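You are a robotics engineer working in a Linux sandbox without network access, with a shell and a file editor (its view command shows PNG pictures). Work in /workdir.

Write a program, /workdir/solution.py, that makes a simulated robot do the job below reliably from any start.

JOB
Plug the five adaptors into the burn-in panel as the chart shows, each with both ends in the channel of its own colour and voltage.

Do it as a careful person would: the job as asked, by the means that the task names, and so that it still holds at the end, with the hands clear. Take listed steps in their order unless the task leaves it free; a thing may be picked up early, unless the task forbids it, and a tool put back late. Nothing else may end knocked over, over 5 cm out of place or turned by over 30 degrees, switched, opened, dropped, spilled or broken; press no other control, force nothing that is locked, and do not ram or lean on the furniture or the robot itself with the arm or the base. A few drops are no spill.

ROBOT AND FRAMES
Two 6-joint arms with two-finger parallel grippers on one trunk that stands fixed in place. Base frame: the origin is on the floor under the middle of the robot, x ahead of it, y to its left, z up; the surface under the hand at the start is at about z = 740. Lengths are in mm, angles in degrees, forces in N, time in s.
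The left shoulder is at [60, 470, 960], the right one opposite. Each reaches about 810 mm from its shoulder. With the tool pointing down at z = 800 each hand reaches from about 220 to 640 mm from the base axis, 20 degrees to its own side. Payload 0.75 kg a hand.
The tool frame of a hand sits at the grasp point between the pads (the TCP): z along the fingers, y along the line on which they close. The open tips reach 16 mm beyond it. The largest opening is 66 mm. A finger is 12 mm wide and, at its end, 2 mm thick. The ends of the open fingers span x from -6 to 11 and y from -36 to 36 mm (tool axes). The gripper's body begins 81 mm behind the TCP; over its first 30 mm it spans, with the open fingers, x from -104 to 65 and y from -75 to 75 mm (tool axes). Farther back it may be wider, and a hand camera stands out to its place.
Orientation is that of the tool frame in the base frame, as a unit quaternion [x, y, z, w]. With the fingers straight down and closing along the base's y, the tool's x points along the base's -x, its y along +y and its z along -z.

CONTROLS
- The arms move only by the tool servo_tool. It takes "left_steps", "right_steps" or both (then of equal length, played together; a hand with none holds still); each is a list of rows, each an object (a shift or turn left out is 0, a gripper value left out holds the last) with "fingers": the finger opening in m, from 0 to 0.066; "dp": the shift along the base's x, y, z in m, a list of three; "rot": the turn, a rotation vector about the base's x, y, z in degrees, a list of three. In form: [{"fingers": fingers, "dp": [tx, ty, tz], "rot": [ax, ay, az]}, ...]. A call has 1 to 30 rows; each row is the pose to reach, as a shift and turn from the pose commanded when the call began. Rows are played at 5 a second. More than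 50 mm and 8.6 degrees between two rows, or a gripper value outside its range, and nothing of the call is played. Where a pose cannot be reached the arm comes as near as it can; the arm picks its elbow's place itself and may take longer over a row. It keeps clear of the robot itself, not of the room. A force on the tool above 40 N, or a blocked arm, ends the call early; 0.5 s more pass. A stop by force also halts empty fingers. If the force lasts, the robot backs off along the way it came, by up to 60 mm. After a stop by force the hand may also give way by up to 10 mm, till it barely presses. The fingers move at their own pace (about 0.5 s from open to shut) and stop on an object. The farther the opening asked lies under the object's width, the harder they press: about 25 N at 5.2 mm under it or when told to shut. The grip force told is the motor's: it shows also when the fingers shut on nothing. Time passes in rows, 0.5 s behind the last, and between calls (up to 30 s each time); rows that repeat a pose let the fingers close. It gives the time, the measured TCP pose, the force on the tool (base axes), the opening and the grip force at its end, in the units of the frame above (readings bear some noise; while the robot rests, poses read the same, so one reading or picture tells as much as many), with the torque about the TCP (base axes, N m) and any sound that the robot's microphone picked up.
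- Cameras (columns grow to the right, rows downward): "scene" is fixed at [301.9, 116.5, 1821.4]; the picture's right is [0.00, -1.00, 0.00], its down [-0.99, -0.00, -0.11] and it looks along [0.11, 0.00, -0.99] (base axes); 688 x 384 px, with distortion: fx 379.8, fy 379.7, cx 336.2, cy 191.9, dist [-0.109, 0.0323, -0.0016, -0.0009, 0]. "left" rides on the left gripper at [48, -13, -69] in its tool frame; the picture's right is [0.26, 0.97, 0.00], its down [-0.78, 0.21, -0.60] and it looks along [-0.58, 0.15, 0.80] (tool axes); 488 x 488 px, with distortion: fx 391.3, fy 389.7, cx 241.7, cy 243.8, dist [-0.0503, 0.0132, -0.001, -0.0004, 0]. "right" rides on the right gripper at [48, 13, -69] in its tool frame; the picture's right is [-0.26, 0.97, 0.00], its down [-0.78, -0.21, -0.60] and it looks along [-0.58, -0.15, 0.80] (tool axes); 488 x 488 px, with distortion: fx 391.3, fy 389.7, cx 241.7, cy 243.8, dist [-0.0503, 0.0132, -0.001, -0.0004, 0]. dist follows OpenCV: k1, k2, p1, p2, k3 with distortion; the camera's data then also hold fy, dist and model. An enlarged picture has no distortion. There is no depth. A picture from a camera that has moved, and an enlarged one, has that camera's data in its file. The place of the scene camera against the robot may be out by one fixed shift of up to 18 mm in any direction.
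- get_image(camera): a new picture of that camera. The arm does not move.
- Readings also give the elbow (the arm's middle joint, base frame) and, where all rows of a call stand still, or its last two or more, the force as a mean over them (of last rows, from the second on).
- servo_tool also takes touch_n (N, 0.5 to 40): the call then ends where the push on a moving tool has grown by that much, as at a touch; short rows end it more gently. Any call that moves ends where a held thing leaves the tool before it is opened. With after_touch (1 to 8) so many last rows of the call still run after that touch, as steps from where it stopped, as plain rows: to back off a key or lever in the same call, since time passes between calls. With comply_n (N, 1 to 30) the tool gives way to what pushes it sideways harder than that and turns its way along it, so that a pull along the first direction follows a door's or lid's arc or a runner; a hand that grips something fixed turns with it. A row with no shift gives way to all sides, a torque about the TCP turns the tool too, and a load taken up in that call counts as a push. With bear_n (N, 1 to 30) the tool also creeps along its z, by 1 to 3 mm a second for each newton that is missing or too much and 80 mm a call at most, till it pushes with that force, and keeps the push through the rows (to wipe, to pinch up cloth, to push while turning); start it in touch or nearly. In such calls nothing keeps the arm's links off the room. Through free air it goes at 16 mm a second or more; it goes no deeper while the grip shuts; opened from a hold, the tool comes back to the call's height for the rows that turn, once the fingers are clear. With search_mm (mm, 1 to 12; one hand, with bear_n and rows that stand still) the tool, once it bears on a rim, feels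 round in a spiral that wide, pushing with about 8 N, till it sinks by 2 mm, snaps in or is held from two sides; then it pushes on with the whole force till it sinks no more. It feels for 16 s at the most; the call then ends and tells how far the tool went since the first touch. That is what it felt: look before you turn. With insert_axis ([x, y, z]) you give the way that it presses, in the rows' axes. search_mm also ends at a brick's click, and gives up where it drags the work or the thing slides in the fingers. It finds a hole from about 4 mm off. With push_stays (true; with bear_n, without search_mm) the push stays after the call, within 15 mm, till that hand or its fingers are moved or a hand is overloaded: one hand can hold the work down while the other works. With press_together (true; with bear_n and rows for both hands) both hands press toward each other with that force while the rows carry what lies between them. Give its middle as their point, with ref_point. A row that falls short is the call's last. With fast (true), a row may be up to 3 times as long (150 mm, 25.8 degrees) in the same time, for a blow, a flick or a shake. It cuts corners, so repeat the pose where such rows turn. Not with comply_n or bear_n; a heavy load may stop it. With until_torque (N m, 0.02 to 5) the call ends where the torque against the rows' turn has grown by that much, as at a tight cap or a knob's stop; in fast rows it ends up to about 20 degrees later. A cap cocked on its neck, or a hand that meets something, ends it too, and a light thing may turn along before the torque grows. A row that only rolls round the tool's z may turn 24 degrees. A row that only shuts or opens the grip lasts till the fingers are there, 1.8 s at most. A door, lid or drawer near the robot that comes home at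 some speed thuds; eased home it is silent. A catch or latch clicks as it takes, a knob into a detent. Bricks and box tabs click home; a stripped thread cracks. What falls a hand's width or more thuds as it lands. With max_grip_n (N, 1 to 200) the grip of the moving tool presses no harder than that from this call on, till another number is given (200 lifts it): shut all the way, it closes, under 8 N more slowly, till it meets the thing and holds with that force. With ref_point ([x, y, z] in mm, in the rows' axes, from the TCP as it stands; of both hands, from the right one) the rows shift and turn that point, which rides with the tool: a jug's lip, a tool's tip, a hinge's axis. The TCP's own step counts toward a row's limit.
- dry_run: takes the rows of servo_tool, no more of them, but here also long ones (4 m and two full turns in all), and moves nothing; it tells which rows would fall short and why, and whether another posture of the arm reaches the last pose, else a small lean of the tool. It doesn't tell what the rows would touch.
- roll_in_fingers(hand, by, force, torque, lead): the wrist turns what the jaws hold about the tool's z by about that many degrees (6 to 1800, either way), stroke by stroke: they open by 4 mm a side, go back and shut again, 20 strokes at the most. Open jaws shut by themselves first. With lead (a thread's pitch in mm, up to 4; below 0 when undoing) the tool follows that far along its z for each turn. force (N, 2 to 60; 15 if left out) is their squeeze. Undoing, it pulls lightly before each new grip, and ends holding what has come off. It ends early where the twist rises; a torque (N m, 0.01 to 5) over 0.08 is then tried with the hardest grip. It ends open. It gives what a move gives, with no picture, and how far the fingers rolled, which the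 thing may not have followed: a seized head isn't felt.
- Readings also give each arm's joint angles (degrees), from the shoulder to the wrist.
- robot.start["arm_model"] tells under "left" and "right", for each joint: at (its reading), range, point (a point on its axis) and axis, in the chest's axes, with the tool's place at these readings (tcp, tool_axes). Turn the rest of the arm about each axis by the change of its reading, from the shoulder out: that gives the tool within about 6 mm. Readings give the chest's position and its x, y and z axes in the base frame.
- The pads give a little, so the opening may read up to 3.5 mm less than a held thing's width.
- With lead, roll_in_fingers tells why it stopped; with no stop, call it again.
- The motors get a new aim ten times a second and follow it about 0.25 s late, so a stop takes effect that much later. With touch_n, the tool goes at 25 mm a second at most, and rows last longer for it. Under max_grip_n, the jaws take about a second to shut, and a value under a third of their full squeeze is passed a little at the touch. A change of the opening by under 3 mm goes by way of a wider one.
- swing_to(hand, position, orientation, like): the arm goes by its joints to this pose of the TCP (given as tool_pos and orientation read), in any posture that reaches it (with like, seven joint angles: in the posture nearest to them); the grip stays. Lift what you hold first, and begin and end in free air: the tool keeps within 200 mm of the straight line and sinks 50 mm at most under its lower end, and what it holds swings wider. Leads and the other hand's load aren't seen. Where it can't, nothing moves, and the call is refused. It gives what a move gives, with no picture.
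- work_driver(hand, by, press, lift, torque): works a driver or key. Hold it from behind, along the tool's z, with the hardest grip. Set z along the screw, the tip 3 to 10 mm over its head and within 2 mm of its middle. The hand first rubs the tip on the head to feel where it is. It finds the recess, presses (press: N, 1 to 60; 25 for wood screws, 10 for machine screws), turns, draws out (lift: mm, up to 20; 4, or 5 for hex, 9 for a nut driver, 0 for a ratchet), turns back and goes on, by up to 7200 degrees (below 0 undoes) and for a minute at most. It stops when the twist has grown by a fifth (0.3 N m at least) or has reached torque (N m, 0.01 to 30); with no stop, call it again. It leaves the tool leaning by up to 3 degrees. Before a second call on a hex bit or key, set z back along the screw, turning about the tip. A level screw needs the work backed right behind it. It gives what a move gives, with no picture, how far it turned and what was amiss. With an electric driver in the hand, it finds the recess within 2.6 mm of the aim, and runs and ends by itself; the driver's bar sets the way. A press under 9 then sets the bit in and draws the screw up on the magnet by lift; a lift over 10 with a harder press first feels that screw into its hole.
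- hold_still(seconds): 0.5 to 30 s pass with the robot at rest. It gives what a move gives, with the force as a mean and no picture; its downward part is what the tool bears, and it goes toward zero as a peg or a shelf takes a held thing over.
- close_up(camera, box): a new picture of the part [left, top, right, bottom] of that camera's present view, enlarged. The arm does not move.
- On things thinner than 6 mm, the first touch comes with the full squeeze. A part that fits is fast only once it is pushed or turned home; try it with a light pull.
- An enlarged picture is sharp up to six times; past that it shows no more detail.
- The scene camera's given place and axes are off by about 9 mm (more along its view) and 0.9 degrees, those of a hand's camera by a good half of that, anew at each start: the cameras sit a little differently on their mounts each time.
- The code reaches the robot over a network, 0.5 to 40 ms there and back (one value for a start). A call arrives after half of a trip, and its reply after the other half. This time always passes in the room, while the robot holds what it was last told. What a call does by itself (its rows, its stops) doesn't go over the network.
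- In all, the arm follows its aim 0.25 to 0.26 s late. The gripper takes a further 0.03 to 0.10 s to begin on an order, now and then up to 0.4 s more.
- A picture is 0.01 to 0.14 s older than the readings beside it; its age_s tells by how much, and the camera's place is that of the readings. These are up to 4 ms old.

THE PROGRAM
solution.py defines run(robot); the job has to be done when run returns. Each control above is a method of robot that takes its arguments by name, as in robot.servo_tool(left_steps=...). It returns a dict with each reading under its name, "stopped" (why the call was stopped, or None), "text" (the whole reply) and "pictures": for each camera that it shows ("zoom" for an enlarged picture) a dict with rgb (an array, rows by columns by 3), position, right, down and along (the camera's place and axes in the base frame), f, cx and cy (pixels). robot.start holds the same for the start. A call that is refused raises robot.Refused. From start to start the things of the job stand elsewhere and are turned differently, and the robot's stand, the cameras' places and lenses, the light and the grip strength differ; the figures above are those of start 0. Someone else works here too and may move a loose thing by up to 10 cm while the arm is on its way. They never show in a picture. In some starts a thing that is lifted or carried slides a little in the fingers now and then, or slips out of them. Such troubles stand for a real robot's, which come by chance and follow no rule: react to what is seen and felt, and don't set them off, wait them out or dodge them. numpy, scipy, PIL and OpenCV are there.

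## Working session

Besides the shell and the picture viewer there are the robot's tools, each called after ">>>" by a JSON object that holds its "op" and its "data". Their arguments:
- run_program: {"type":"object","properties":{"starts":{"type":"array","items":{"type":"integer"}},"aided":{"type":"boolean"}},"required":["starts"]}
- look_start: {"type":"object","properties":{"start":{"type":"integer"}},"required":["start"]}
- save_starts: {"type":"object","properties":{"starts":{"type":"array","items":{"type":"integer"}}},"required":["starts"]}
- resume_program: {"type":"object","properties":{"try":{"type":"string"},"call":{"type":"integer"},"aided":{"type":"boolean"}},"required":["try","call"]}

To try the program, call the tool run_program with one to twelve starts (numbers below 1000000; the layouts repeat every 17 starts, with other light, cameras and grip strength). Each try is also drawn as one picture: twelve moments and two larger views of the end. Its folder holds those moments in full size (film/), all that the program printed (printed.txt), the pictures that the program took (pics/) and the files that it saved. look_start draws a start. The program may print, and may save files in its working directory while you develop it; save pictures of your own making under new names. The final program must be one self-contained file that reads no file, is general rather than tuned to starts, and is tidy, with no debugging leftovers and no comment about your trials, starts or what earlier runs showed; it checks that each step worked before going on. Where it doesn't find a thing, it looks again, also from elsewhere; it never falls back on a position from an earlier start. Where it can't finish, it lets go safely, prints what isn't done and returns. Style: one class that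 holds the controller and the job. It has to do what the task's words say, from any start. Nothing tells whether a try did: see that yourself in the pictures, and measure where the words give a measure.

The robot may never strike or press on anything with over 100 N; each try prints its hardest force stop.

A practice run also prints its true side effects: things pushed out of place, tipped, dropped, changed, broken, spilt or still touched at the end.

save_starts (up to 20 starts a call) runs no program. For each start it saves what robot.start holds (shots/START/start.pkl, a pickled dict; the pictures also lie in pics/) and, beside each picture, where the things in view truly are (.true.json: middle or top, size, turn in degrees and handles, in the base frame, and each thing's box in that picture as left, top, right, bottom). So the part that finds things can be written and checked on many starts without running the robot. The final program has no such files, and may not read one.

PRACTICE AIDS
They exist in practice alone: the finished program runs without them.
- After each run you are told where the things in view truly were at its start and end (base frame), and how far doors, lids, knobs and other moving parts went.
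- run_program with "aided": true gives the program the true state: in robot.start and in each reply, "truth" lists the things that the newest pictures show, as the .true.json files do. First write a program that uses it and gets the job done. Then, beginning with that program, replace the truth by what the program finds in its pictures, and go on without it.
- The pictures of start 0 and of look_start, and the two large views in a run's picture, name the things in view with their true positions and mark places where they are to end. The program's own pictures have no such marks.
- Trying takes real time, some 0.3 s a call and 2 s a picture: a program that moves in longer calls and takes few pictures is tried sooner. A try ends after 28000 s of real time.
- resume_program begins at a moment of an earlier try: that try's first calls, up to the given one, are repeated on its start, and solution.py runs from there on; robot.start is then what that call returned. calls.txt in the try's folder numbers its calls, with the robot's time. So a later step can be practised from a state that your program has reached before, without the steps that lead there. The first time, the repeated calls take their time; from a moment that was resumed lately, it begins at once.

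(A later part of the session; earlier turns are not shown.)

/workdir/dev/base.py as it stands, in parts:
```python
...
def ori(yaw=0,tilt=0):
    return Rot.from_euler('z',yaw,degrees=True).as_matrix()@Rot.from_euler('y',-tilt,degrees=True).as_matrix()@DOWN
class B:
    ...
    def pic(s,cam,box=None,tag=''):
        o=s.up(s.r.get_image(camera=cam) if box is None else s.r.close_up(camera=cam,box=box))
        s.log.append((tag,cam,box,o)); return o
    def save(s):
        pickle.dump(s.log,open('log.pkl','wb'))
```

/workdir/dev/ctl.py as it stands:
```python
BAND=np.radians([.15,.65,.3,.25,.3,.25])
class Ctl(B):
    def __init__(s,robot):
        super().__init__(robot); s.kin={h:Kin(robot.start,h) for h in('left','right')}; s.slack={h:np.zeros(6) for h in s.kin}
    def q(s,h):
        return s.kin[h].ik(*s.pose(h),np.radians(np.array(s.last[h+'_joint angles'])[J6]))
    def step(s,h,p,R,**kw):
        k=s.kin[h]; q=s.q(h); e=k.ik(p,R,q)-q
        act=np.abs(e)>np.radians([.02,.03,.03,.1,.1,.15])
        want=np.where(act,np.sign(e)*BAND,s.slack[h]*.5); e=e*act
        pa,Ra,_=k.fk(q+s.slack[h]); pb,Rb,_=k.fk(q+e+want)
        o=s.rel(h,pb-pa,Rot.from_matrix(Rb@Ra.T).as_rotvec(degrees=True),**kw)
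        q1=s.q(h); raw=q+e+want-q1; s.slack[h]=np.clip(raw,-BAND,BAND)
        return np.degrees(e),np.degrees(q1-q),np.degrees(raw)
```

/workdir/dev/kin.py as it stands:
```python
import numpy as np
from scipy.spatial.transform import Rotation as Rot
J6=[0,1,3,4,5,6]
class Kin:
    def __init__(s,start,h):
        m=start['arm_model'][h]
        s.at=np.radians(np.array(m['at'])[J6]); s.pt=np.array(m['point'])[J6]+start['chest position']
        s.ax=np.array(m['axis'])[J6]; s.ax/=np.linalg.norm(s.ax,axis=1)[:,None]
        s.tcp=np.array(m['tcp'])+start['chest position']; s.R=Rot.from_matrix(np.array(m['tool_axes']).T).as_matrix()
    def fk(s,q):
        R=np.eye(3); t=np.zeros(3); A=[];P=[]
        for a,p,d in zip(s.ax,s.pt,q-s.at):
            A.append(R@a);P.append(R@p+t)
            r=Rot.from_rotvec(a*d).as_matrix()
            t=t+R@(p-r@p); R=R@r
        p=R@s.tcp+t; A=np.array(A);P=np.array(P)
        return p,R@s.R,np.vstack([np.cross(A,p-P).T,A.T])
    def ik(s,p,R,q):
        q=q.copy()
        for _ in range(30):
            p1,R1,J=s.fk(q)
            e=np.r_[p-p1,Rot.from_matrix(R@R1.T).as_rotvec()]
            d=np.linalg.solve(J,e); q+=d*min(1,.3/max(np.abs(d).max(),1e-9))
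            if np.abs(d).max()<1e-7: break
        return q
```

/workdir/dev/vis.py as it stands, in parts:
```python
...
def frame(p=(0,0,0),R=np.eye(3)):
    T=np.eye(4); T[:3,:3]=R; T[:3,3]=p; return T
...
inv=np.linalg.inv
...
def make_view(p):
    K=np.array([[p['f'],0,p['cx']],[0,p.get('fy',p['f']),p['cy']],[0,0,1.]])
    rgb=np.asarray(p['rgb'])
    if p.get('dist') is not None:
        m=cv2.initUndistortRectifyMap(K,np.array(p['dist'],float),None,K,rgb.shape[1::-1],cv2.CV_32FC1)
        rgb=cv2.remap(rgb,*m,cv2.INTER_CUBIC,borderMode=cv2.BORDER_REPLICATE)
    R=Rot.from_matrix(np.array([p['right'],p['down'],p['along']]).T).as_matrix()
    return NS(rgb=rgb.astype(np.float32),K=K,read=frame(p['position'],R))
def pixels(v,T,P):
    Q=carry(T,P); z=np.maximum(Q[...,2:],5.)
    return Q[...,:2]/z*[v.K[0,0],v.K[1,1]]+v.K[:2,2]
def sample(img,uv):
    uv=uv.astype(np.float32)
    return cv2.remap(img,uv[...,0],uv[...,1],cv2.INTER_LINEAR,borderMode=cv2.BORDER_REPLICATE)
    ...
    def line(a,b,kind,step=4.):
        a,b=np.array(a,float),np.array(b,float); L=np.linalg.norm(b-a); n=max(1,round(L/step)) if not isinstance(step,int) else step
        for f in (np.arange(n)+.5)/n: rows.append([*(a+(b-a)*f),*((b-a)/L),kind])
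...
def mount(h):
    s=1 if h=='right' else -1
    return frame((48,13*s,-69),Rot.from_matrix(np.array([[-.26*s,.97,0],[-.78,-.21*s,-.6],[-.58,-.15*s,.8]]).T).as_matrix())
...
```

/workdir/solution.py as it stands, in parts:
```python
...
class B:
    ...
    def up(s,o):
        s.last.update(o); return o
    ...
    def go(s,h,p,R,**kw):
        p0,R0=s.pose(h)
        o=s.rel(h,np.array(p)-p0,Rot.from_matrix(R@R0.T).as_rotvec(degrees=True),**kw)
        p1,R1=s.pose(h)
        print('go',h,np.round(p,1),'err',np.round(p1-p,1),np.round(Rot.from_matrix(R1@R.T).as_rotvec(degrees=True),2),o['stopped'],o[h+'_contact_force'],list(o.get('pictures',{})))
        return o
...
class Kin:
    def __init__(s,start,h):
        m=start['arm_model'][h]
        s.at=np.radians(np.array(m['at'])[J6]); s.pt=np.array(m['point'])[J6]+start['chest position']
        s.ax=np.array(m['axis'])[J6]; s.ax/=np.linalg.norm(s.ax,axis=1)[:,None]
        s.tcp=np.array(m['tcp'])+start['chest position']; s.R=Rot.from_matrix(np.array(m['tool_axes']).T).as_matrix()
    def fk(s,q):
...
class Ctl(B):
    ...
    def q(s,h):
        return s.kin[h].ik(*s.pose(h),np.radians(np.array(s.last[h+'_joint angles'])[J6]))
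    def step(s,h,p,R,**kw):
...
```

```bash
cd /workdir/dev; cat > reach.py <<'E'
from vis import *
from kin import *
from base import ori
st=pickle.load(open('../shots/5/start.pkl','rb'))
for h in ('right','left'):
    k=Kin(st,h); sg=1 if h=='right' else -1
    def q(x,y,z,yaw,tilt):
        R=ori(yaw,tilt); p=np.array([x,y,z])-R@[2.3,0,17.5]; qq=k.at
        p0,R0,_=k.fk(qq); rv=Rot.from_matrix(R@R0.T).as_rotvec()
        for f in np.linspace(.1,1,10): qq=k.ik(p0+(p-p0)*f,Rot.from_rotvec(rv*f).as_matrix()@R0,qq)
        return np.degrees(qq),np.linalg.norm(k.fk(qq)[0]-p)
    if h=='right':
      for x,z,yaw in ((522,792,0),(490,745,0),(430,745,0),(430,745,30),(430,745,-30),(380,745,0)):
        for tilt in (20,35,45):
            y=-60
            while True:
                a,e=q(x,y,z,yaw,tilt)
                if e>.1 or a[1]>68 or a[2]<12: break
                y+=4; b=a
            print(x,z,yaw,tilt,'ymax',y-4,b)
    else:
      for x,y,z in ((522,408,792),(470,408,792),(440,420,745),(400,420,745),(400,420,830),(400,260,745),(360,300,900)):
        for tilt in (20,35): print(x,y,z,tilt,q(x,y,z,0,tilt)[0],q(x,y,z,25,tilt)[0],q(x,y,z,-25,tilt)[0])
E
python3 reach.py
```

```text
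522 792 0 20 ymax -16 [ 49.34  67.03  27.79 -15.75  72.52  52.38]
522 792 0 35 ymax 20 [ 55.29  67.46  31.86 -31.92  62.96  65.57]
522 792 0 45 ymax 32 [ 58.29  67.02  37.43 -45.4   57.57  77.37]
490 745 0 20 ymax 0 [ 52.71  67.05  36.85 -17.46  64.76  58.58]
490 745 0 35 ymax 28 [ 58.31  67.76  40.5  -35.47  57.14  74.11]
490 745 0 45 ymax 32 [ 61.01  67.08  46.82 -50.56  53.15  88.  ]
430 745 0 20 ymax 40 [ 59.7   67.    36.96 -18.69  66.81  65.68]
430 745 0 35 ymax 60 [ 64.98  67.64  40.75 -36.51  60.76  80.17]
430 745 0 45 ymax 64 [ 67.78  67.97  44.97 -50.06  58.55  91.89]
430 745 30 20 ymax 72 [ 58.7   67.62  35.69 -10.96  59.49  32.81]
430 745 30 35 ymax 112 [ 63.13  67.21  41.64 -26.77  44.05  48.03]
430 745 30 45 ymax 128 [ 65.45  67.09  46.82 -44.71  35.62  65.53]
430 745 -30 20 ymax 0 [ 58.7   67.66  35.62 -20.48  77.1   93.34]
430 745 -30 35 ymax -12 [ 63.06  66.8   42.47 -36.12  76.02 103.69]
430 745 -30 45 ymax -24 [ 65.44  67.07  46.84 -46.21  76.96 110.86]
380 745 0 20 ymax 68 [ 65.25  67.75  35.44 -19.35  69.3   70.91]
380 745 0 35 ymax 80 [ 70.26  67.44  41.15 -37.01  63.6   84.84]
380 745 0 45 ymax 80 [ 73.    67.45  46.06 -50.01  61.86  95.94]
522 408 792 20 [  9.05  24.94 109.46  -7.02  26.05  14.78] [ 13.13  26.65 106.31 -22.65  33.18  55.63] [  4.57  25.36 108.68  14.73  27.95 -32.41]
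522 408 792 35 [ 10.36  22.41 121.77 -77.59   6.06  85.99] [ 17.98  25.25 116.18 -64.86  25.56  99.84] [  1.68  23.12 120.37  74.04  13.64 -93.1 ]
470 408 792 20 [ 10.41  18.2  121.68 -10.02  20.77  19.14] [ 15.02  19.92 118.6  -27.22  28.68  62.53] [  5.25  18.53 121.09  17.56  22.47 -34.99]
470 408 792 35 [  12.18   16.6   133.12 -120.22    8.04  130.45] [ 20.85  19.5  127.47 -74.73  25.23 113.34] [   1.97   17.16  132.02   98.36   13.09 -117.82]
440 420 745 20 [  9.24  22.54 129.21 -20.29   9.09  28.7 ] [ 14.35  23.84 126.36 -42.26  18.77  78.28] [  3.58  22.87 128.47  35.93  12.27 -55.58]
440 420 745 35 [  11.     23.54  139.43 -159.84   18.49  169.8 ] [  20.74   25.41  134.1  -102.05   24.81  143.26] [  -0.37   24.01  138.03  134.32   20.07 -157.4 ]
400 420 745 20 [ 10.58  18.73 137.72 -42.62   5.31  52.41] [ 16.33  20.01 134.81 -53.3   16.33  91.7 ] [  4.1   18.99 137.11  53.73   8.69 -73.2 ]
400 420 745 35 [  12.96   21.1   147.44 -161.52   23.91  173.65] [  23.98   22.74  141.86 -108.53   27.13  153.89] [  -0.44   21.42  146.27  143.35   24.35 -167.21]
400 420 830 20 [ 10.59   2.25 135.6   -9.32  22.78  18.53] [ 16.34   4.31 132.76 -26.48  30.37  62.8 ] [  4.1    2.68 135.02  17.05  24.53 -35.38]
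400 420 830 35 [ 12.96  -0.2  146.93 -97.58   7.45 108.27] [ 23.99   3.73 141.38 -69.65  27.46 110.57] [  -0.42    0.64  145.75   84.75   14.3  -105.91]
400 260 745 20 [ 38.09  25.48 122.82 -38.41  19.81  73.06] [ 41.2   28.14 117.09 -36.44  31.72  96.95] [ 33.18  24.19 125.6  -15.01  10.81  22.41]
400 260 745 35 [ 44.01  26.6  130.92 -99.59  23.81 138.78] [ 48.84  30.64 120.75 -65.35  37.27 130.52] [  34.65   24.7   136.06 -159.95   16.27  168.58]
360 300 900 20 [ 36.73  -5.55 127.63 -17.4   43.03  47.9 ] [ 40.51  -1.32 122.71 -23.09  52.38  78.68] [ 30.76  -7.57 129.85  -3.19  37.9    7.89]
360 300 900 35 [ 43.79  -9.24 137.63 -45.8   33.58  78.7 ] [ 49.59  -1.28 128.6  -44.63  51.84 102.75] [ 32.06 -13.54 141.91 -13.66  17.34  18.81]
```

```bash
cd /workdir; cat dev/base.py dev/kin.py dev/ctl.py > solution.py; cat >> solution.py <<'E'
def run(robot):
    b=Ctl(robot)
    b.step('right',np.array([400,-130,900.]),ori(80,55))
    b.step('left',np.array([400,200,830.]),ori(0,0))
    b.pic('right'); R=dict(b.last)
    b.step('left',np.array([400,200,830.]),ori(90,0))
    b.pic('right')
    pickle.dump((R,dict(b.last)),open('rec.pkl','wb')); b.save()
E
```

```text
(no output)
```

>>> {"op": "run_program", "data": {"starts": [5]}}

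```text
start 5: the program ran to its end; ended at 11 s after 5 calls; force stops 0; side effects: none; picture: runs/007_start5/film.png
truly, at the start (base frame, mm): adaptor lead middle [327.0, 214.0, 743.0]; mains adaptor middle [454.0, 261.0, 752.0], turned -82.0 degrees; barrel plug middle [465.0, 210.0, 746.0], turned -82.0 degrees; adaptor lead middle [348.0, 389.0, 743.0]; mains adaptor middle [469.0, 447.0, 752.0], turned -76.0 degrees; barrel plug middle [485.0, 397.0, 746.0], turned -76.0 degrees; adaptor lead middle [342.0, 30.0, 743.0]; mains adaptor middle [473.0, 62.0, 752.0], turned -88.0 degrees; barrel plug middle [479.0, 11.0, 746.0], turned -88.0 degrees; adaptor lead middle [353.0, -69.0, 743.0]; mains adaptor middle [486.0, -52.0, 752.0], turned -94.0 degrees; barrel plug middle [486.0, -104.0, 746.0], turned -94.0 degrees; adaptor lead middle [300.0, 133.0, 743.0]; mains adaptor middle [431.0, 164.0, 752.0], turned -88.0 degrees; barrel plug middle [436.0, 112.0, 746.0], turned -88.0 degrees
truly, at the end (base frame, mm): adaptor lead middle [327.0, 214.0, 743.0]; mains adaptor middle [454.0, 261.0, 752.0], turned -82.0 degrees; barrel plug middle [465.0, 210.0, 746.0], turned -82.0 degrees; adaptor lead middle [348.0, 389.0, 743.0]; mains adaptor middle [469.0, 447.0, 752.0], turned -76.0 degrees; barrel plug middle [485.0, 397.0, 746.0], turned -76.0 degrees; adaptor lead middle [342.0, 30.0, 743.0]; mains adaptor middle [473.0, 62.0, 752.0], turned -88.0 degrees; barrel plug middle [479.0, 11.0, 746.0], turned -88.0 degrees; adaptor lead middle [353.0, -69.0, 743.0]; mains adaptor middle [486.0, -52.0, 752.0], turned -94.0 degrees; barrel plug middle [486.0, -104.0, 746.0], turned -94.0 degrees; adaptor lead middle [300.0, 133.0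, 743.0]; mains adaptor middle [431.0, 164.0, 752.0], turned -88.0 degrees; barrel plug middle [436.0, 112.0, 746.0], turned -88.0 degrees; bus bar middle [358.0, -375.0, 755.0], turned -90.0 degrees
```

```bash
cd /workdir/dev; cat > an2.py <<'E'
from vis import *
import glob
d=sorted(glob.glob('../runs/*_start5'))[-1]
out=[]
for q,r in enumerate(pickle.load(open(d+'/rec.pkl','rb'))):
    v=make_view(r['pictures']['right']); T=frame(r['left_tool_pos'],Rot.from_quat(r['left_orientation']).as_matrix())
    X,Z=np.meshgrid(np.arange(150,-150,-.5),np.arange(-240,60,.5))
    P=np.stack([X,0*X,Z] if q==0 else [0*X,X,Z],-1); im=(255*(sample(v.rgb,pixels(v,inv(v.read)@T,P)).clip(0,255)/255)**.6)[:,:,::-1].astype(np.uint8).copy()
    for a in range(0,600,100): cv2.line(im,(a,0),(a,600),(0,0,255) if a==300 else (255,100,0),1); cv2.line(im,(0,a+80),(600,a+80),(0,0,255) if a==400 else (255,100,0),1)
    out.append(im)
cv2.imwrite('../v/a.png',np.hstack(out))
E
python3 an2.py
```

```text
(no output)
```

View /workdir/v/a.png

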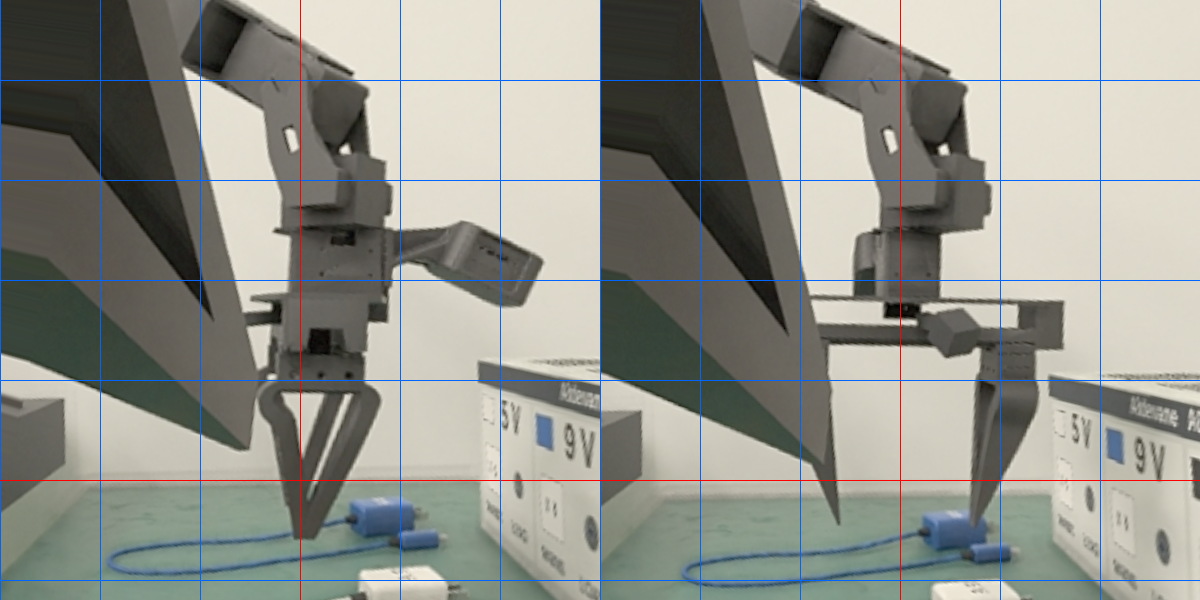

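```bash
cd /workdir/dev; cat > core.py <<'E'
"""Plugs the five adaptors into the burn-in panel, each with both ends in its own channel.

All places are in the panel's frame (mm): the origin lies on the table under the middle of its
face, x points into it, y to the left, z up.  The hand cameras measure where they are from the
print on that face, and where the fingers and plugs are from their outlines.
"""
from collections import namedtuple
from types import SimpleNamespace

import cv2
import numpy as np
from numpy.linalg import inv, norm
from scipy.ndimage import gaussian_filter1d
from scipy.spatial.transform import Rotation

HANDS = ("left", "right")
COLOURS = ("white", "blue", "black", "yellow", "red")      # 5, 9, 12, 15 and 24 V, from the left
CHANNEL_PITCH, SOCKET_HEIGHT, PANEL_HEIGHT, PANEL_HALF_WIDTH = 124.0, 53.8, 133.0, 312.0

# A plug's frame lies in the middle of its body's front face, with x along the pins.
Shape = namedtuple("Shape", "length half_width half_height chamfer pins socket grip_back grip_down")
SHAPES = {"mains": Shape(42.0, 16.0, 12.0, 1.5, 16.0, 30.0, 22.0, 4.0),
          "load": Shape(26.0, 6.25, 6.25, 0.3, 12.0, -30.0, 13.0, 2.5)}

# A hand's frame has the tool's axes and lies between the finger tips.
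TIPS = np.array([2.3, 0.0, 17.5])
JOINTS = [0, 1, 3, 4, 5, 6]
STICK_BAND = np.radians([0.15, 0.65, 0.3, 0.25, 0.3, 0.25])
OPEN = 66.0


# ---------------------------------------------------------------- geometry

def frame(position=(0, 0, 0), rotation=np.eye(3)):
    pose = np.eye(4)
    pose[:3, :3], pose[:3, 3] = rotation, position
    return pose


def turn(degrees):
    return cv2.Rodrigues(np.radians(np.array(degrees, float)))[0]


def turn_of(rotation):
    return Rotation.from_matrix(rotation[:3, :3]).as_rotvec(degrees=True)


def twist(x):
    return frame(x[:3], turn(x[3:6]))


def carry(pose, points):
    return np.asarray(points, float) @ pose[:3, :3].T + pose[:3, 3]


def ramp(x, zero, one):
    return np.clip((x - zero) / (one - zero), 0, 1)


def attitude(yaw, tilt):
    """The tool pointing down, leant by tilt so that the fingers point ahead, and turned by yaw."""
    return turn((0, 0, yaw)) @ turn((0, -tilt, 0)) @ np.diag([-1.0, 1.0, -1.0])


def socket_pose(colour, kind):
    return frame((0, (2 - COLOURS.index(colour)) * CHANNEL_PITCH + SHAPES[kind].socket, SOCKET_HEIGHT))


def lying(kind, x, y, yaw):
    """The frame of a plug that lies on the table with the middle of its body at x, y."""
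    shape = SHAPES[kind]
    return frame((x, y, shape.half_height), turn((0, 0, yaw))) @ frame((shape.length / 2, 0, 0))


def box(xs, ys, zs):
    return np.array([[x, y, z] for x in xs for y in ys for z in zs], float)


def plug_solid(shape, radius=4.0):
    arc = np.radians(np.arange(0, 91, 18))
    rings = ((0, shape.chamfer), (-shape.chamfer, 0), (shape.chamfer - shape.length, 0), (-shape.length, shape.chamfer))
    return np.vstack([np.c_[0 * arc + x, sy * (shape.half_width - radius + (radius - inset) * np.cos(arc)),
                            sz * (shape.half_height - radius + (radius - inset) * np.sin(arc))]
                      for x, inset in rings for sy in (-1, 1) for sz in (-1, 1)])


def finger_solids(opening, length=35.0):
    return [np.array([[x, side * (opening / 2 + y), -d] for d in (0, length)
                      for y, flare in ((0.29 + 0.076 * d, 0.31), (2.07 + 0.38 * d, 0.22))
                      for x in (-5.05 - 0.31 * d, 5.05 + flare * d)]) for side in (-1, 1)]


def panel_print():
    """Points on the edges of the print: place, direction (the dark side to its left), is a thin line."""
    rows = []

    def line(start, end, count, thin=False):
        start, way = np.array(start, float), np.subtract(end, start)
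        rows.extend([*(start + way * (i + 0.5) / count), *(way / norm(way)), thin] for i in range(count))

    def rectangle(y0, y1, z0, z1, corner, across, upright, thin):
        line((y0 + corner, z0), (y1 - corner, z0), across, thin)
        line((y1, z0 + corner), (y1, z1 - corner), upright, thin)
        line((y1 - corner, z1), (y0 + corner, z1), across, thin)
        line((y0, z1 - corner), (y0, z0 + corner), upright, thin)

    for colour in COLOURS:
        _, y, z = socket_pose(colour, "mains")[:3, 3]
        rectangle(y - 19.15, y + 18.85, z - 16.9, z + 17.1, 3, 8, 8, True)
        rectangle(y - 5.0, y + 25.1, z + 34.1, z + 53.3, 1.5, 6, 4, colour == "white")
        for slot in (y - 6.35, y + 6.35):
            rectangle(slot - 1.6, slot + 1.6, z - 4, z + 4, 0.8, 1, 3, False)
        _, y, z = socket_pose(colour, "load")[:3, 3]
        rows.extend([y + 8.9 * np.cos(a), z + 0.3 + 8.9 * np.sin(a), -np.sin(a), np.cos(a), False]
                    for a in np.arange(20) * np.pi / 10)
    line((-308, SOCKET_HEIGHT + 61.3), (308, SOCKET_HEIGHT + 61.3), 80)
    line((308, 1.3), (-308, 1.3), 60)
    rows = np.array(rows, float)
    return np.c_[0 * rows[:, 0], rows[:, :2]], np.c_[0 * rows[:, 0], rows[:, 2:4]], rows[:, 4] > 0


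SOLIDS = {kind: plug_solid(shape) for kind, shape in SHAPES.items()}
PRINT_POINTS, PRINT_WAYS, PRINT_THIN = panel_print()
PANEL_SOLID = box((0, 120), (-PANEL_HALF_WIDTH - 4, PANEL_HALF_WIDTH + 4), (0, PANEL_HEIGHT))


def adjust(residuals, x, sigma, scale, rounds=4):
    """Robust least squares, with a prior of spread sigma round zero; gives x, residuals, covariance."""
    x, sigma = np.array(x, float), np.array(sigma, float)
    for _ in range(rounds):
        r = residuals(x)
        jacobian = np.array([(residuals(x + 0.01 * e) - r) * 100 for e in np.eye(len(x))]).T
        weight = 1 / (1 + (r / scale) ** 2) ** 2 / scale ** 2
        hessian = jacobian.T @ (jacobian * weight[:, None]) + np.diag(sigma ** -2.0)
        x = x - np.linalg.solve(hessian, jacobian.T @ (weight * r) + x / sigma ** 2)
    return x, residuals(x), inv(hessian)


# ---------------------------------------------------------------- pictures

def make_view(picture):
    """A picture without distortion, with its lens and the camera's pose as the arm reads it."""
    lens = np.array([[picture["f"], 0, picture["cx"]], [0, picture.get("fy", picture["f"]), picture["cy"]], [0, 0, 1.0]])
    rgb = np.asarray(picture["rgb"])
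    if picture.get("dist") is not None:
        maps = cv2.initUndistortRectifyMap(lens, np.array(picture["dist"], float), None, lens, rgb.shape[1::-1], cv2.CV_32FC1)
        rgb = cv2.remap(rgb, *maps, cv2.INTER_CUBIC, borderMode=cv2.BORDER_REPLICATE)
    axes = Rotation.from_matrix(np.array([picture["right"], picture["down"], picture["along"]]).T).as_matrix()
    return SimpleNamespace(rgb=rgb.astype(np.float32), dim=rgb.min(2).astype(np.float32), lens=lens,
                           read=frame(picture["position"], axes), hidden=np.zeros(rgb.shape[:2], np.uint8))


def pixels(view, to_camera, points):
    seen = carry(to_camera, points)
    return seen[..., :2] / np.maximum(seen[..., 2:], 5.0) * np.diag(view.lens)[:2] + view.lens[:2, 2]


def sample(image, uv):
    uv = uv.astype(np.float32)
    if uv.ndim == 2:
        return sample(image, uv[None])[0] if len(uv) else image[0, :0]
    return cv2.remap(image, uv[..., 0], uv[..., 1], cv2.INTER_LINEAR, borderMode=cv2.BORDER_REPLICATE)


def within(view, uv, margin=3):
    return ((uv > margin) & (uv < np.array(view.dim.shape[::-1]) - 1 - margin)).all(-1)


def cover(view, solids, grow):
    """The mask of what convex solids, each given with its pose in the camera, hide."""
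    mask = np.zeros(view.dim.shape, np.uint8)
    for to_camera, corners in solids:
        if (carry(to_camera, corners)[:, 2] > 5).any():
            cv2.fillConvexPoly(mask, cv2.convexHull(np.clip(pixels(view, to_camera, corners), -9999, 9999).astype(np.int32)), 1)
    return cv2.dilate(mask, np.ones((2 * grow + 1,) * 2, np.uint8))


def profiles(image, uv, normals, reach):
    steps = np.arange(-reach, reach + 0.1, 0.5)
    rays = uv[:, None] + steps[None, :, None] * normals[:, None]
    return steps, sum(sample(image, rays + k * (normals[:, ::-1] * [1, -1])[:, None]) for k in (-1, 0, 1)) / 3


def peaks(steps, score):
    at, rows = np.clip(score.argmax(1), 1, len(steps) - 2), np.arange(len(score))
    before, top, after = score[rows, at - 1], score[rows, at], score[rows, at + 1]
    shift = 0.25 * np.clip((before - after) / np.minimum(before - 2 * top + after, -1e-9), -1, 1)
    return steps[at] + shift, np.where((top >= before) & (top >= after), top, 0)


def panel_grey(view, camera):
    """The colour of the bare face of the panel in this picture, or None where too little shows."""
    points = np.vstack([carry(socket_pose(colour, "mains"), box([0], (-25, -30, -35, -40, -75, -80, -85), (-38, -10, 0, 16, 22)))
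                        for colour in COLOURS])
    uv = pixels(view, inv(camera), points)
    colours = sample(view.rgb, uv)[within(view, uv) & (sample(view.hidden, uv) == 0)]
    if len(colours) < 6:
        return None
    return np.median(colours[colours.sum(1) > 0.7 * np.percentile(colours.sum(1), 80)], 0)


def balance(view, grey):
    view.colour = (cv2.GaussianBlur(view.rgb, (0, 0), 0.7) / grey).astype(np.float32)
    total = view.colour.sum(2) + 0.03
    view.redness = (view.colour[..., 0] - view.colour[..., 1]) / total
    view.blueness = (view.colour[..., 2] - view.colour[..., 1]) / total
    view.light = total / 3


def likeness(view, colour):
    """How far each pixel has this colour, from 0 to 1."""
    a, b, light = view.redness, view.blueness, view.light
    if colour == "blue":
        return ramp(b, 0.04, 0.15) * ramp(a, 0.05, 0)
    if colour == "yellow":
        return ramp(b, -0.1, -0.2) * ramp(a, -0.06, 0.03)
    if colour == "red":
        return ramp(a, 0.1, 0.25) * ramp(b, -0.2, -0.13)
    if colour == "table":
        return ramp(a, -0.05, -0.1) * ramp(b, 0.06, 0.01) * ramp(b, -0.2, -0.14)
    grey = ramp(a, -0.11, -0.04) * ramp(a, 0.12, 0.07) * ramp(b, -0.12, -0.07) * ramp(b, 0.13, 0.08)
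    return grey * (ramp(light, 0.5, 0.7) if colour == "white" else ramp(light, 0.6, 0.42))


# ---------------------------------------------------------------- the panel in a picture

def print_edges(view, to_camera):
    """Which points of the print show, where, and the way from their dark to their light side."""
    uv = pixels(view, to_camera, PRINT_POINTS)
    shown = np.flatnonzero(within(view, uv) & (carry(to_camera, PRINT_POINTS)[:, 2] > 20) & (sample(view.hidden, uv) == 0))
    points, ways, uv = PRINT_POINTS[shown], PRINT_WAYS[shown], uv[shown]
    along = pixels(view, to_camera, points + 0.1 * ways) - uv
    normals = along[:, ::-1] * [1, -1] / (norm(along, axis=1)[:, None] + 1e-9)
    outward = pixels(view, to_camera, points + 0.1 * np.cross(ways, [1, 0, 0])) - uv
    return shown, uv, normals * np.sign((outward * normals).sum(1))[:, None]


def print_marks(view, to_camera, reach):
    shown, uv, normals = print_edges(view, to_camera)
    if not len(shown):
        return PRINT_POINTS[:0], normals, uv, 0
    steps, light = profiles(view.dim, uv, normals, reach + 3)
    thin = PRINT_THIN[shown]
    score = np.where(thin[:, None], 40 * gaussian_filter1d(light, 2, order=2), 8 * gaussian_filter1d(light, 2, order=1))
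    score *= np.exp(-0.3 * (steps / reach) ** 2) / (light.max(1, keepdims=True) + 10)
    offset, strength = peaks(steps[5:-5], score[:, 5:-5])
    found = strength > np.where(thin, 0.05, 0.12)
    return PRINT_POINTS[shown][found], normals[found], (uv + normals * offset[:, None])[found], len(shown)


def track_panel(view, camera, sigma, reaches, start=np.zeros(6), pivot=(0, 0, 100)):
    """Fits the camera's pose to the print.  Gives the pose, how many points agree, and their share."""
    def moved(x):
        return camera @ frame(pivot) @ twist(x) @ frame(np.negative(pivot))

    x = start
    for reach in reaches:
        points, normals, marks, shown = print_marks(view, inv(moved(x)), reach)
        if len(points) < 10:
            return SimpleNamespace(camera=camera, count=0, share=0.0)
        x, r, spread = adjust(lambda x: ((pixels(view, inv(moved(x)), points) - marks) * normals).sum(1),
                              x, sigma, max(0.6, reach / 4))
    count = int((abs(r) < 1).sum())
    return SimpleNamespace(camera=moved(x), count=count, share=count / shown, spread=spread)


def match_panel(view, camera, shift, angle):
    """Like track_panel, for a pose that may be out by some shift (mm) and angle (degrees)."""
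    sigma = [shift] * 3 + [angle] * 3
    best = track_panel(view, camera, sigma, (8, 6, 4, 3, 2))
    if best.share > 0.96:
        return best
    smooth = np.log(cv2.GaussianBlur(view.dim, (0, 0), 2.5) + 20)
    slope = np.dstack([cv2.Sobel(smooth, -1, 1, 0), cv2.Sobel(smooth, -1, 0, 1)]) * (view.hidden == 0)[..., None]
    span = min(60, 12 + 3 * shift + 8 * angle)
    shifts = box(*[np.arange(-span, span + 1, 2.5)] * 2, [0])[:, :2]
    for roll in (0, -1.2 * angle, 1.2 * angle):
        shown, uv, normals = print_edges(view, inv(camera @ twist([0, 0, 0, 0, 0, roll])))
        uv, normals = uv[~PRINT_THIN[shown]], normals[~PRINT_THIN[shown]]
        if len(uv) < 8:
            continue
        depth = np.median(carry(inv(camera), PRINT_POINTS[shown])[:, 2])
        score = np.clip((sample(slope, uv + shifts[:, None]) * normals).sum(2), -0.6, 0.6).sum(1)
        start = np.r_[-shifts[score.argmax()] * depth / view.lens[0, 0], 0, 0, 0, roll]
        for reaches in ((8, 6, 4, 3, 2), (16, 12, 9, 6, 4, 3, 2)):
            fit = track_panel(view, camera, sigma, reaches, start)
            best = fit if fit.count > best.count else best
        if best.share > 0.96:
            break
    return best


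def channel_template(step):
    y, z = np.meshgrid(np.arange(32, -86, -step), np.arange(74, -32, -step))
    shade = np.full(y.shape, 0.8, np.float32)
    shade[(abs(y) < 19) & (abs(z) < 17)] = 0.9
    shade[(abs(abs(y) - 6.35) < 1.6) & (abs(z) < 4)] = 0.1
    shade[(abs(y + 46) < 26) & (abs(z - 45) < 10)] = 0.6
    shade[(np.hypot(y + 60, z) < 8.9) | ((abs(y - 10) < 15) & (abs(z - 43.7) < 9.6)) | (z > 61.3)] = 0.2
    corners = np.array([[0, y[i, j], z[i, j]] for i, j in ((0, 0), (0, -1), (-1, -1), (-1, 0))])
    return cv2.GaussianBlur(shade, (0, 0), 1), corners


def swatches_agree(view, camera):
    """Whether the channels in view have the colours that the chart gives them."""
    grey = panel_grey(view, camera)
    if grey is None:
        return False
    balance(view, grey)
    verdicts = []
    for colour in COLOURS:
        uv = pixels(view, inv(camera) @ socket_pose(colour, "mains"), box([0], (0, 10, 20), (39, 44, 49)))
        if within(view, uv).all() and not sample(view.hidden, uv).any():
            verdicts.append(np.median(sample(likeness(view, colour), uv)) > 0.5)
    return bool(verdicts) and all(verdicts)


def find_panel(view, step=1.5):
    """Finds the panel, upright somewhere ahead of the robot, with no earlier pose to go by."""
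    template, corners = channel_template(step)
    rows, columns = template.shape
    y, z = np.meshgrid(np.arange(560, -560, -step), np.arange(140, -140, -step))
    matches = []
    for distance in range(470, 650, 25):
        for roll in (-4, 0, 4):
            plane = carry(frame((distance, 100, 805), turn((roll, 0, 0))), np.dstack([0 * y, y, z]))
            uv = pixels(view, inv(view.read), plane)
            score = cv2.matchTemplate(cv2.GaussianBlur(sample(view.dim, uv), (0, 0), 1), template, cv2.TM_CCOEFF_NORMED)
            whole = cv2.erode(within(view, uv, 0).astype(np.uint8), np.ones(template.shape), anchor=(0, 0))
            score *= whole[:score.shape[0], :score.shape[1]]
            i, j = np.unravel_index(score.argmax(), score.shape)
            matches.append((score[i, j], plane[i, j], uv[[i, i, i + rows - 1, i + rows - 1], [j, j + columns - 1, j + columns - 1, j]]))
    best = None
    for _, place, uv in sorted(matches, key=lambda match: -match[0])[:3]:
        for colour in COLOURS:
            points = carry(socket_pose(colour, "mains"), corners)
            camera, middle = frame(points[0] - place) @ view.read, frame(points.mean(0))
            x, _, _ = adjust(lambda x: (pixels(view, inv(camera) @ middle @ twist(x) @ inv(middle), points) - uv).ravel(),
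                             np.zeros(6), [30, 30, 30, 4, 4, 4], 4)
            fit = track_panel(view, middle @ inv(twist(x)) @ inv(middle) @ camera, [20, 20, 20, 4, 4, 4],
                              (8, 8, 6, 5, 4, 3, 2), pivot=(0, 0, 250))
            if fit.count > (best.count if best else 80) and swatches_agree(view, fit.camera):
                best = fit
    return best


# ---------------------------------------------------------------- solids in a picture

def outline(view, to_camera, corners, gap=5.0):
    """Points on a convex solid's outline, their outward normals, and the corners they lie between."""
    uv = pixels(view, to_camera, corners)
    first = cv2.convexHull(uv.astype(np.float32), returnPoints=False).ravel()
    second = np.roll(first, -1)
    sides = uv[second] - uv[first]
    lengths = norm(sides, axis=1) + 1e-9
    normals = sides[:, ::-1] * [1, -1] / lengths[:, None]
    normals *= np.sign((normals * (uv[first] - uv[first].mean(0))).sum(1))[:, None]
    ends = np.r_[0, np.cumsum(lengths)]
    places = np.arange(gap / 2, min(ends[-1], 5000), gap)
    side = np.searchsorted(ends, places) - 1
    first, second, part = first[side], second[side], (places - ends[side]) / lengths[side]
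    depth = np.maximum(carry(to_camera, corners)[:, 2], 5)
    part = (part * depth[first] / (part * depth[first] + (1 - part) * depth[second]))[:, None]
    return corners[first] * (1 - part) + corners[second] * part, normals[side], np.minimum(first, second)


def outline_marks(view, uv, normals, like, reach):
    """Where, along each normal, the solid's colour ends; and whether it does."""
    steps, share = profiles(like, uv, normals, reach + 4)
    slope = norm(gaussian_filter1d(profiles(view.colour, uv, normals, reach + 4)[1], 1.5, axis=1, order=1), axis=2)
    drop = np.clip(share[:, :-10] - share[:, 10:], 0, 1)
    score = np.sqrt(slope[:, 5:-5] / (slope.max(1, keepdims=True) + 1e-6) * drop) * (drop > 0.3)
    offset, strength = peaks(steps[5:-5], score * np.exp(-0.25 * (steps[5:-5] / reach) ** 2))
    return uv + normals * offset[:, None], strength > 0.35


def fit_solids(view, placed, solids, like, sigma, reaches, hidden=None, corners_used=999):
    """Fits the parameters x of placed(x), the solids' pose in the camera, to their outlines."""
    x = np.zeros(len(sigma))
    for reach in reaches:
        points, normals, corner = map(np.concatenate, zip(*(outline(view, placed(x), solid) for solid in solids)))
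        uv = pixels(view, placed(x), points)
        shown = within(view, uv, 5) & (corner < corners_used)
        if hidden is not None:
            shown &= sample(hidden, uv) == 0
        if shown.sum() < 6:
            return SimpleNamespace(x=x, count=0, share=0.0, shown=0.0)
        marks, found = outline_marks(view, uv[shown], normals[shown], like, reach)
        points, normals, marks = points[shown][found], normals[shown][found], marks[found]
        x, r, spread = adjust(lambda x: ((pixels(view, placed(x), points) - marks) * normals).sum(1), x, sigma, max(0.8, reach / 3))
    count = int((abs(r) < 1.3).sum())
    return SimpleNamespace(x=x, count=count, share=count / shown.sum(), shown=shown.mean(), spread=spread, marks=marks)


def table_pixels(view, xs, ys, z):
    x, y = np.meshgrid(xs, ys, indexing="ij")
    points = np.dstack([x, y, 0 * x + z])
    uv = pixels(view, inv(view.camera), points)
    return uv, within(view, uv, 0) & (carry(inv(view.camera), points)[..., 2] > 20)


def plug_candidates(view, like, hidden, kind):
    """Places and turns at which the colour's patch has the plug's outline, best first."""
    shape, eye = SHAPES[kind], view.camera[:3, 3]
    height, free = shape.half_height, 1 - hidden.astype(np.float32)
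    xs, ys = np.arange(-340, 0, 2.0), np.arange(-440, 440, 2.0)
    uv, shown = table_pixels(view, xs, ys, height)
    patch = sample(like * free, uv) * shown
    blobs = cv2.GaussianBlur(patch, (0, 0), shape.half_width / 3.5) - 0.7 * cv2.GaussianBlur(patch, (0, 0), shape.half_width)
    tops = np.argwhere((blobs == cv2.dilate(blobs, np.ones((int(shape.half_width) | 1,) * 2))) & (blobs > 0.2))
    radius, play = int(0.8 * shape.length + 1.2 * height), 12
    grid = np.arange(-radius - play, radius + play + 1.0)
    found = []
    for i, j in tops[np.argsort(-blobs[tuple(tops.T)])][:12]:
        middle = np.array([xs[i], ys[j]])
        uv, shown = table_pixels(view, middle[0] + grid, middle[1] + grid, height)
        local = (sample(like, uv) - 0.5) * sample(free, uv) * shown
        best = (0,)
        for yaw in range(-90, 90, 10):
            corners = carry(lying(kind, *middle, yaw), SOLIDS[kind])
            shadow = (eye + (corners - eye) * (height - eye[2]) / (corners[:, 2:] - eye[2]))[:, :2] - middle + radius
            body = np.zeros((2 * radius + 1,) * 2, np.uint8)
            cv2.fillConvexPoly(body, cv2.convexHull(np.round(shadow[:, ::-1] * 8).astype(np.int32)), 1, shift=3)
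            ring = cv2.dilate(body, np.ones((9, 9))) - body
            score = cv2.matchTemplate(local, (body / body.sum() - ring / max(ring.sum(), 1)).astype(np.float32), cv2.TM_CCORR)
            at = np.unravel_index(score.argmax(), score.shape)
            best = max(best, (score[at], *(middle + at - play), yaw))
        if best[0] > 0.5:
            found.append(best)
    return sorted(found, reverse=True)
E
cat > exp1.py <<'E'
import pickle
class Job:
    def __init__(self, robot):
        self.robot, self.reading = robot, dict(robot.start)
        self.model = {hand: self.arm_model(hand) for hand in HANDS}
        self.slack = {hand: np.zeros(6) for hand in HANDS}
        self.mount, self.offset, self.skew, self.grey, self.log = {}, {}, {}, {}, []

    def arm_model(self, hand):
        told, chest = self.reading["arm_model"][hand], np.array(self.reading["chest position"], float)
        axes = np.array(told["axis"], float)[JOINTS]
        tool = frame(told["tcp"] + chest, Rotation.from_matrix(np.array(told["tool_axes"]).T).as_matrix())
        return SimpleNamespace(at=np.radians(told["at"])[JOINTS], limits=np.radians(told["range"])[JOINTS], tool=tool,
                               points=np.array(told["point"])[JOINTS] + chest, axes=axes / norm(axes, axis=1)[:, None])

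    def forward(self, hand, joints):
        arm, pose, axes, points = self.model[hand], np.eye(4), [], []
        for axis, point, angle in zip(arm.axes, arm.points, joints - arm.at):
            axes.append(pose[:3, :3] @ axis)
            points.append(carry(pose, point))
            rotation = turn(np.degrees(angle) * axis)
            pose = pose @ frame(point - rotation @ point, rotation)
        pose = pose @ arm.tool
        return pose, np.vstack([np.cross(axes, pose[:3, 3] - points).T, np.transpose(axes)])

    def inverse(self, hand, tool, joints):
        weight = np.array([1, 1, 1, 200, 200, 200.0])
        for _ in range(60):
            pose, jacobian = self.forward(hand, joints)
            error = weight * np.r_[tool[:3, 3] - pose[:3, 3], np.radians(turn_of(tool @ inv(pose)))]
            if norm(error) < 0.01:
                break
            jacobian = jacobian * weight[:, None]
            change = np.linalg.solve(jacobian.T @ jacobian + 10 * np.eye(6), jacobian.T @ error)
            joints = joints + change * min(1, 0.3 / abs(change).max())
        return joints, norm(error)

    def tool(self, hand):
        return frame(self.reading[hand + "_tool_pos"], Rotation.from_quat(self.reading[hand + "_orientation"]).as_matrix())

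    def joints(self, hand):
        return self.inverse(hand, self.tool(hand), np.radians(self.reading[hand + "_joint angles"])[JOINTS])[0]

    def opening(self, hand):
        return self.reading[hand + "_gripper_width"]

    def pose(self, hand):
        return frame(self.offset[hand]) @ self.tool(hand) @ frame(TIPS, self.skew[hand])

    def tool_for(self, hand, pose):
        return frame(-self.offset[hand]) @ pose @ inv(frame(TIPS, self.skew[hand]))

    def anchor(self, hand, camera):
        true, read = camera @ inv(self.mount[hand]), self.tool(hand) @ frame(TIPS)
        self.offset[hand], self.skew[hand] = true[:3, 3] - read[:3, 3], read[:3, :3].T @ true[:3, :3]

    def servo(self, hand, rows, **options):
        reply = self.robot.servo_tool(**{hand + "_steps": rows}, **options)
        self.reading.update(reply)
        return reply

    def move(self, hand, pose, fingers=None, pace=25.0, hold=0, **options):
        joints = self.joints(hand)
        error = self.inverse(hand, self.tool_for(hand, pose), joints)[0] - joints
        moving = abs(error) > np.radians([0.02, 0.03, 0.03, 0.1, 0.1, 0.15])
        aim = joints + np.where(moving, error + np.sign(error) * STICK_BAND, self.slack[hand] / 2)
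        start, end = self.forward(hand, joints + self.slack[hand])[0], self.forward(hand, aim)[0]
        shift, rotation = end[:3, 3] - start[:3, 3], turn_of(end @ inv(start))
        count = int(min(28, max(1, np.ceil(norm(shift) / pace), np.ceil(norm(rotation) / 5))))
        rows = [{"dp": (shift * min(i, count) / count / 1000).tolist(), "rot": (rotation * min(i, count) / count).tolist()} for i in range(1, count + 1 + hold)]
        if fingers is not None:
            rows[0]["fingers"] = fingers / 1000
        reply = self.servo(hand, rows, **options)
        self.slack[hand] = np.clip(aim - self.joints(hand), -STICK_BAND, STICK_BAND)
        return reply

    def settle(self, hand, pose, tolerance=0.7, tries=8, **options):
        for i in range(tries):
            reply = self.move(hand, pose, **options)
            if reply["stopped"] or (abs(self.pose(hand)[:3, 3] - pose[:3, 3]) < tolerance).all():
                break
        print('  settle',hand,i+1,np.round(self.pose(hand)[:3, 3] - pose[:3, 3],1),np.round(turn_of(self.pose(hand)@inv(pose)),1),reply['stopped'])
        return reply

    def grip(self, hand, opening, **options):
        return self.servo(hand, [{"fingers": opening / 1000}] * 3, **options)

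    def calibrate(self, hand):
        view = make_view(self.robot.start["pictures"][hand])
        rated = inv(self.tool(hand) @ frame(TIPS)) @ view.read
        view.hidden = cover(view, [(inv(rated), solid) for solid in finger_solids(OPEN, 70)], 20)
        fit = find_panel(view)
        self.grey[hand] = panel_grey(view, fit.camera)
        balance(view, self.grey[hand])
        def mounted(x):
            return frame(x[:3]) @ rated @ frame(rotation=turn(x[3:]))
        fingers = fit_solids(view, lambda x: inv(mounted(x)), finger_solids(OPEN), likeness(view, "black"),
                             [4, 4, 4, 0.3, 0.3, 0.3], (45, 35, 25, 18, 12, 8, 5, 3, 2), corners_used=4)
        self.mount[hand] = mounted(fingers.x)
        self.anchor(hand, fit.camera)
        print('cal',hand,fit.count,fit.share,fingers.x,fingers.share,self.offset[hand])

    def look(self, hand, doubt=(5, 2), held=None, tag=''):
        pic=self.robot.get_image(camera=hand)["pictures"][hand]
        view = make_view(pic)
        to_hand = inv(self.mount[hand])
        view.hidden = cover(view, [(to_hand, solid) for solid in finger_solids(self.opening(hand), 70)]+([(to_hand@held[0],SOLIDS[held[1]])] if held else []), 5)
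        before=self.pose(hand)
        fit = match_panel(view, self.pose(hand) @ self.mount[hand], *doubt)
        if fit.count >= 25 and fit.share > 0.6:
            self.anchor(hand, fit.camera)
            grey = panel_grey(view, fit.camera)
            self.grey[hand] = self.grey[hand] if grey is None else grey
        view.camera = self.pose(hand) @ self.mount[hand]
        balance(view, self.grey[hand])
        print('  look',hand,tag,fit.count,round(fit.share,2),np.round(self.pose(hand)[:3,3],1),'d',np.round(self.pose(hand)[:3,3]-before[:3,3],1),np.round(turn_of(self.pose(hand)@inv(before)),1),'w',self.opening(hand),self.reading[hand+'_contact_force'])
        self.log.append(dict(tag=tag,hand=hand,pic=pic,camera=view.camera,mount=self.mount[hand],opening=self.opening(hand),grey=self.grey[hand],held=held,poses={h:self.pose(h) for h in HANDS},openings={h:self.opening(h) for h in HANDS}))
        return view

    def zoom(self, view, hand, point, size, tag=''):
        uv=pixels(view,inv(view.camera),point); half=max(41,size*view.lens[0,0]/norm(view.camera[:3,3]-point)/2)
        uv=np.clip(uv,half,487-half)
        pic=self.robot.close_up(camera=hand,box=[int(a) for a in np.r_[uv-half,uv+half]])["pictures"]["zoom"]
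        self.log.append(dict(self.log[-1],pic=pic,tag=tag+'z'))

    def find(self, view, colour, kind):
        like=likeness(view,colour); hidden=view.hidden|cover(view,[(inv(view.camera),PANEL_SOLID)],1); out=[]
        for sc,x,y,yaw in plug_candidates(view,like,hidden,kind)[:3]:
            px=view.lens[0,0]/norm(view.camera[:3,3]-[x,y,0])
            f=fit_solids(view,lambda d:inv(view.camera)@lying(kind,x+d[0],y+d[1],yaw+d[2]),[SOLIDS[kind]],like,[5,5,10],(2+3*px,2+px,2),hidden)
            out.append((sc+f.share,sc,f.share,x+f.x[0],y+f.x[1],yaw+f.x[2]))
        print('  find',colour,kind,np.round(max(out),2))
        return lying(kind,*max(out)[3:])

    def watch(self, hand, point):
        s=1 if hand=='right' else -1
        self.move(hand, frame(point+[-110,-s*170,45],attitude(s*62,35)))

    def trial(self, hand, colour, kind, guess, tilt, miss=(0,0), search=True):
        other=HANDS[hand=='left']; sh=SHAPES[kind]; print('TRIAL',hand,colour,kind,miss,search)
        hold=frame((-sh.grip_back,0,-sh.grip_down),attitude(0,tilt))
        self.move(hand,frame((guess[0]-560,guess[1]-130,110),attitude(0,10)),OPEN)
        P=self.find(self.look(hand),colour,kind)
        self.settle(hand,frame((0,0,35))@P@hold,2,fingers=2*sh.half_width+18)
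        P=self.find(self.look(hand,tag='above'),colour,kind)
        self.settle(hand,frame((0,0,12))@P@hold,1.2)
        self.settle(hand,P@hold,1.2)
        self.look(hand,(2,1),tag='around')
        self.grip(hand,0)
        held=inv(self.pose(hand))@P; 
        print('  grip',self.opening(hand),self.reading[hand+'_finger_force'],(inv(held))[:3,3])
        self.look(hand,(2,1),(held,kind),tag='gripped')
        held=inv(frame((inv(held)[0,3],0,inv(held)[2,3]),attitude(0,-turn_of(inv(held)@frame(rotation=attitude(0,0)))[1])))
        self.move(hand,frame((0,0,60))@self.pose(hand))
        S=socket_pose(colour,kind)@frame((0,*miss))
        self.move(hand,frame((-sh.pins-40,0,15))@S@inv(held))
        self.look(hand,held=(held,kind),tag='carried')
        self.watch(other,S[:3,3])
        for gap in (8,3):
            self.settle(hand,frame((-sh.pins-gap,0,0))@S@inv(held),[1.5,.5,.5])
            self.look(hand,(2,1),held=(held,kind),tag='before')
        self.zoom(self.look(other,tag='side'),other,S[:3,3]-[20,0,0],70,'side')
        def rep(r,tag): print('  ',tag,r['stopped'],np.round((inv(S)@self.pose(hand)@held)[:3,3],1),np.round(turn_of(self.pose(hand)@held),1),r[hand+'_contact_force'],self.opening(hand),[l for l in r['text'].split('\n') if not l.startswith(('left_','right_','chest','time','left j','right j'))])
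        if search:
            rep(self.servo(hand,[{}]*3,bear_n=20,search_mm=4,insert_axis=[1,0,0]),'search')
        else:
            for x in np.arange(-sh.pins+2,8,4.):
                rep(self.move(hand,frame((x,0,0))@S@inv(held),pace=3),x)
        self.look(hand,(3,2),held=(held,kind),tag='in')
        self.zoom(self.look(other,tag='sidein'),other,S[:3,3]-[15,0,0],70,'sidein')
        self.grip(hand,2*sh.half_width+16)
        self.move(hand,frame((-25,0,50))@self.pose(hand))
        self.look(hand,tag='after')
        self.zoom(self.look(other,tag='sideafter'),other,S[:3,3]-[15,0,0],70,'sideafter')

def run(robot):
    np.set_printoptions(suppress=True,precision=2,linewidth=200)
    j=Job(robot)
    try:
        for h in HANDS: j.calibrate(h)
        j.trial('left','black','mains',(473,62),25)
        j.trial('left','black','load',(479,11),30)
    finally:
        pickle.dump(j.log,open('log.pkl','wb'))
E
cat core.py exp1.py > ../solution.py
```

```text
(no output)
```

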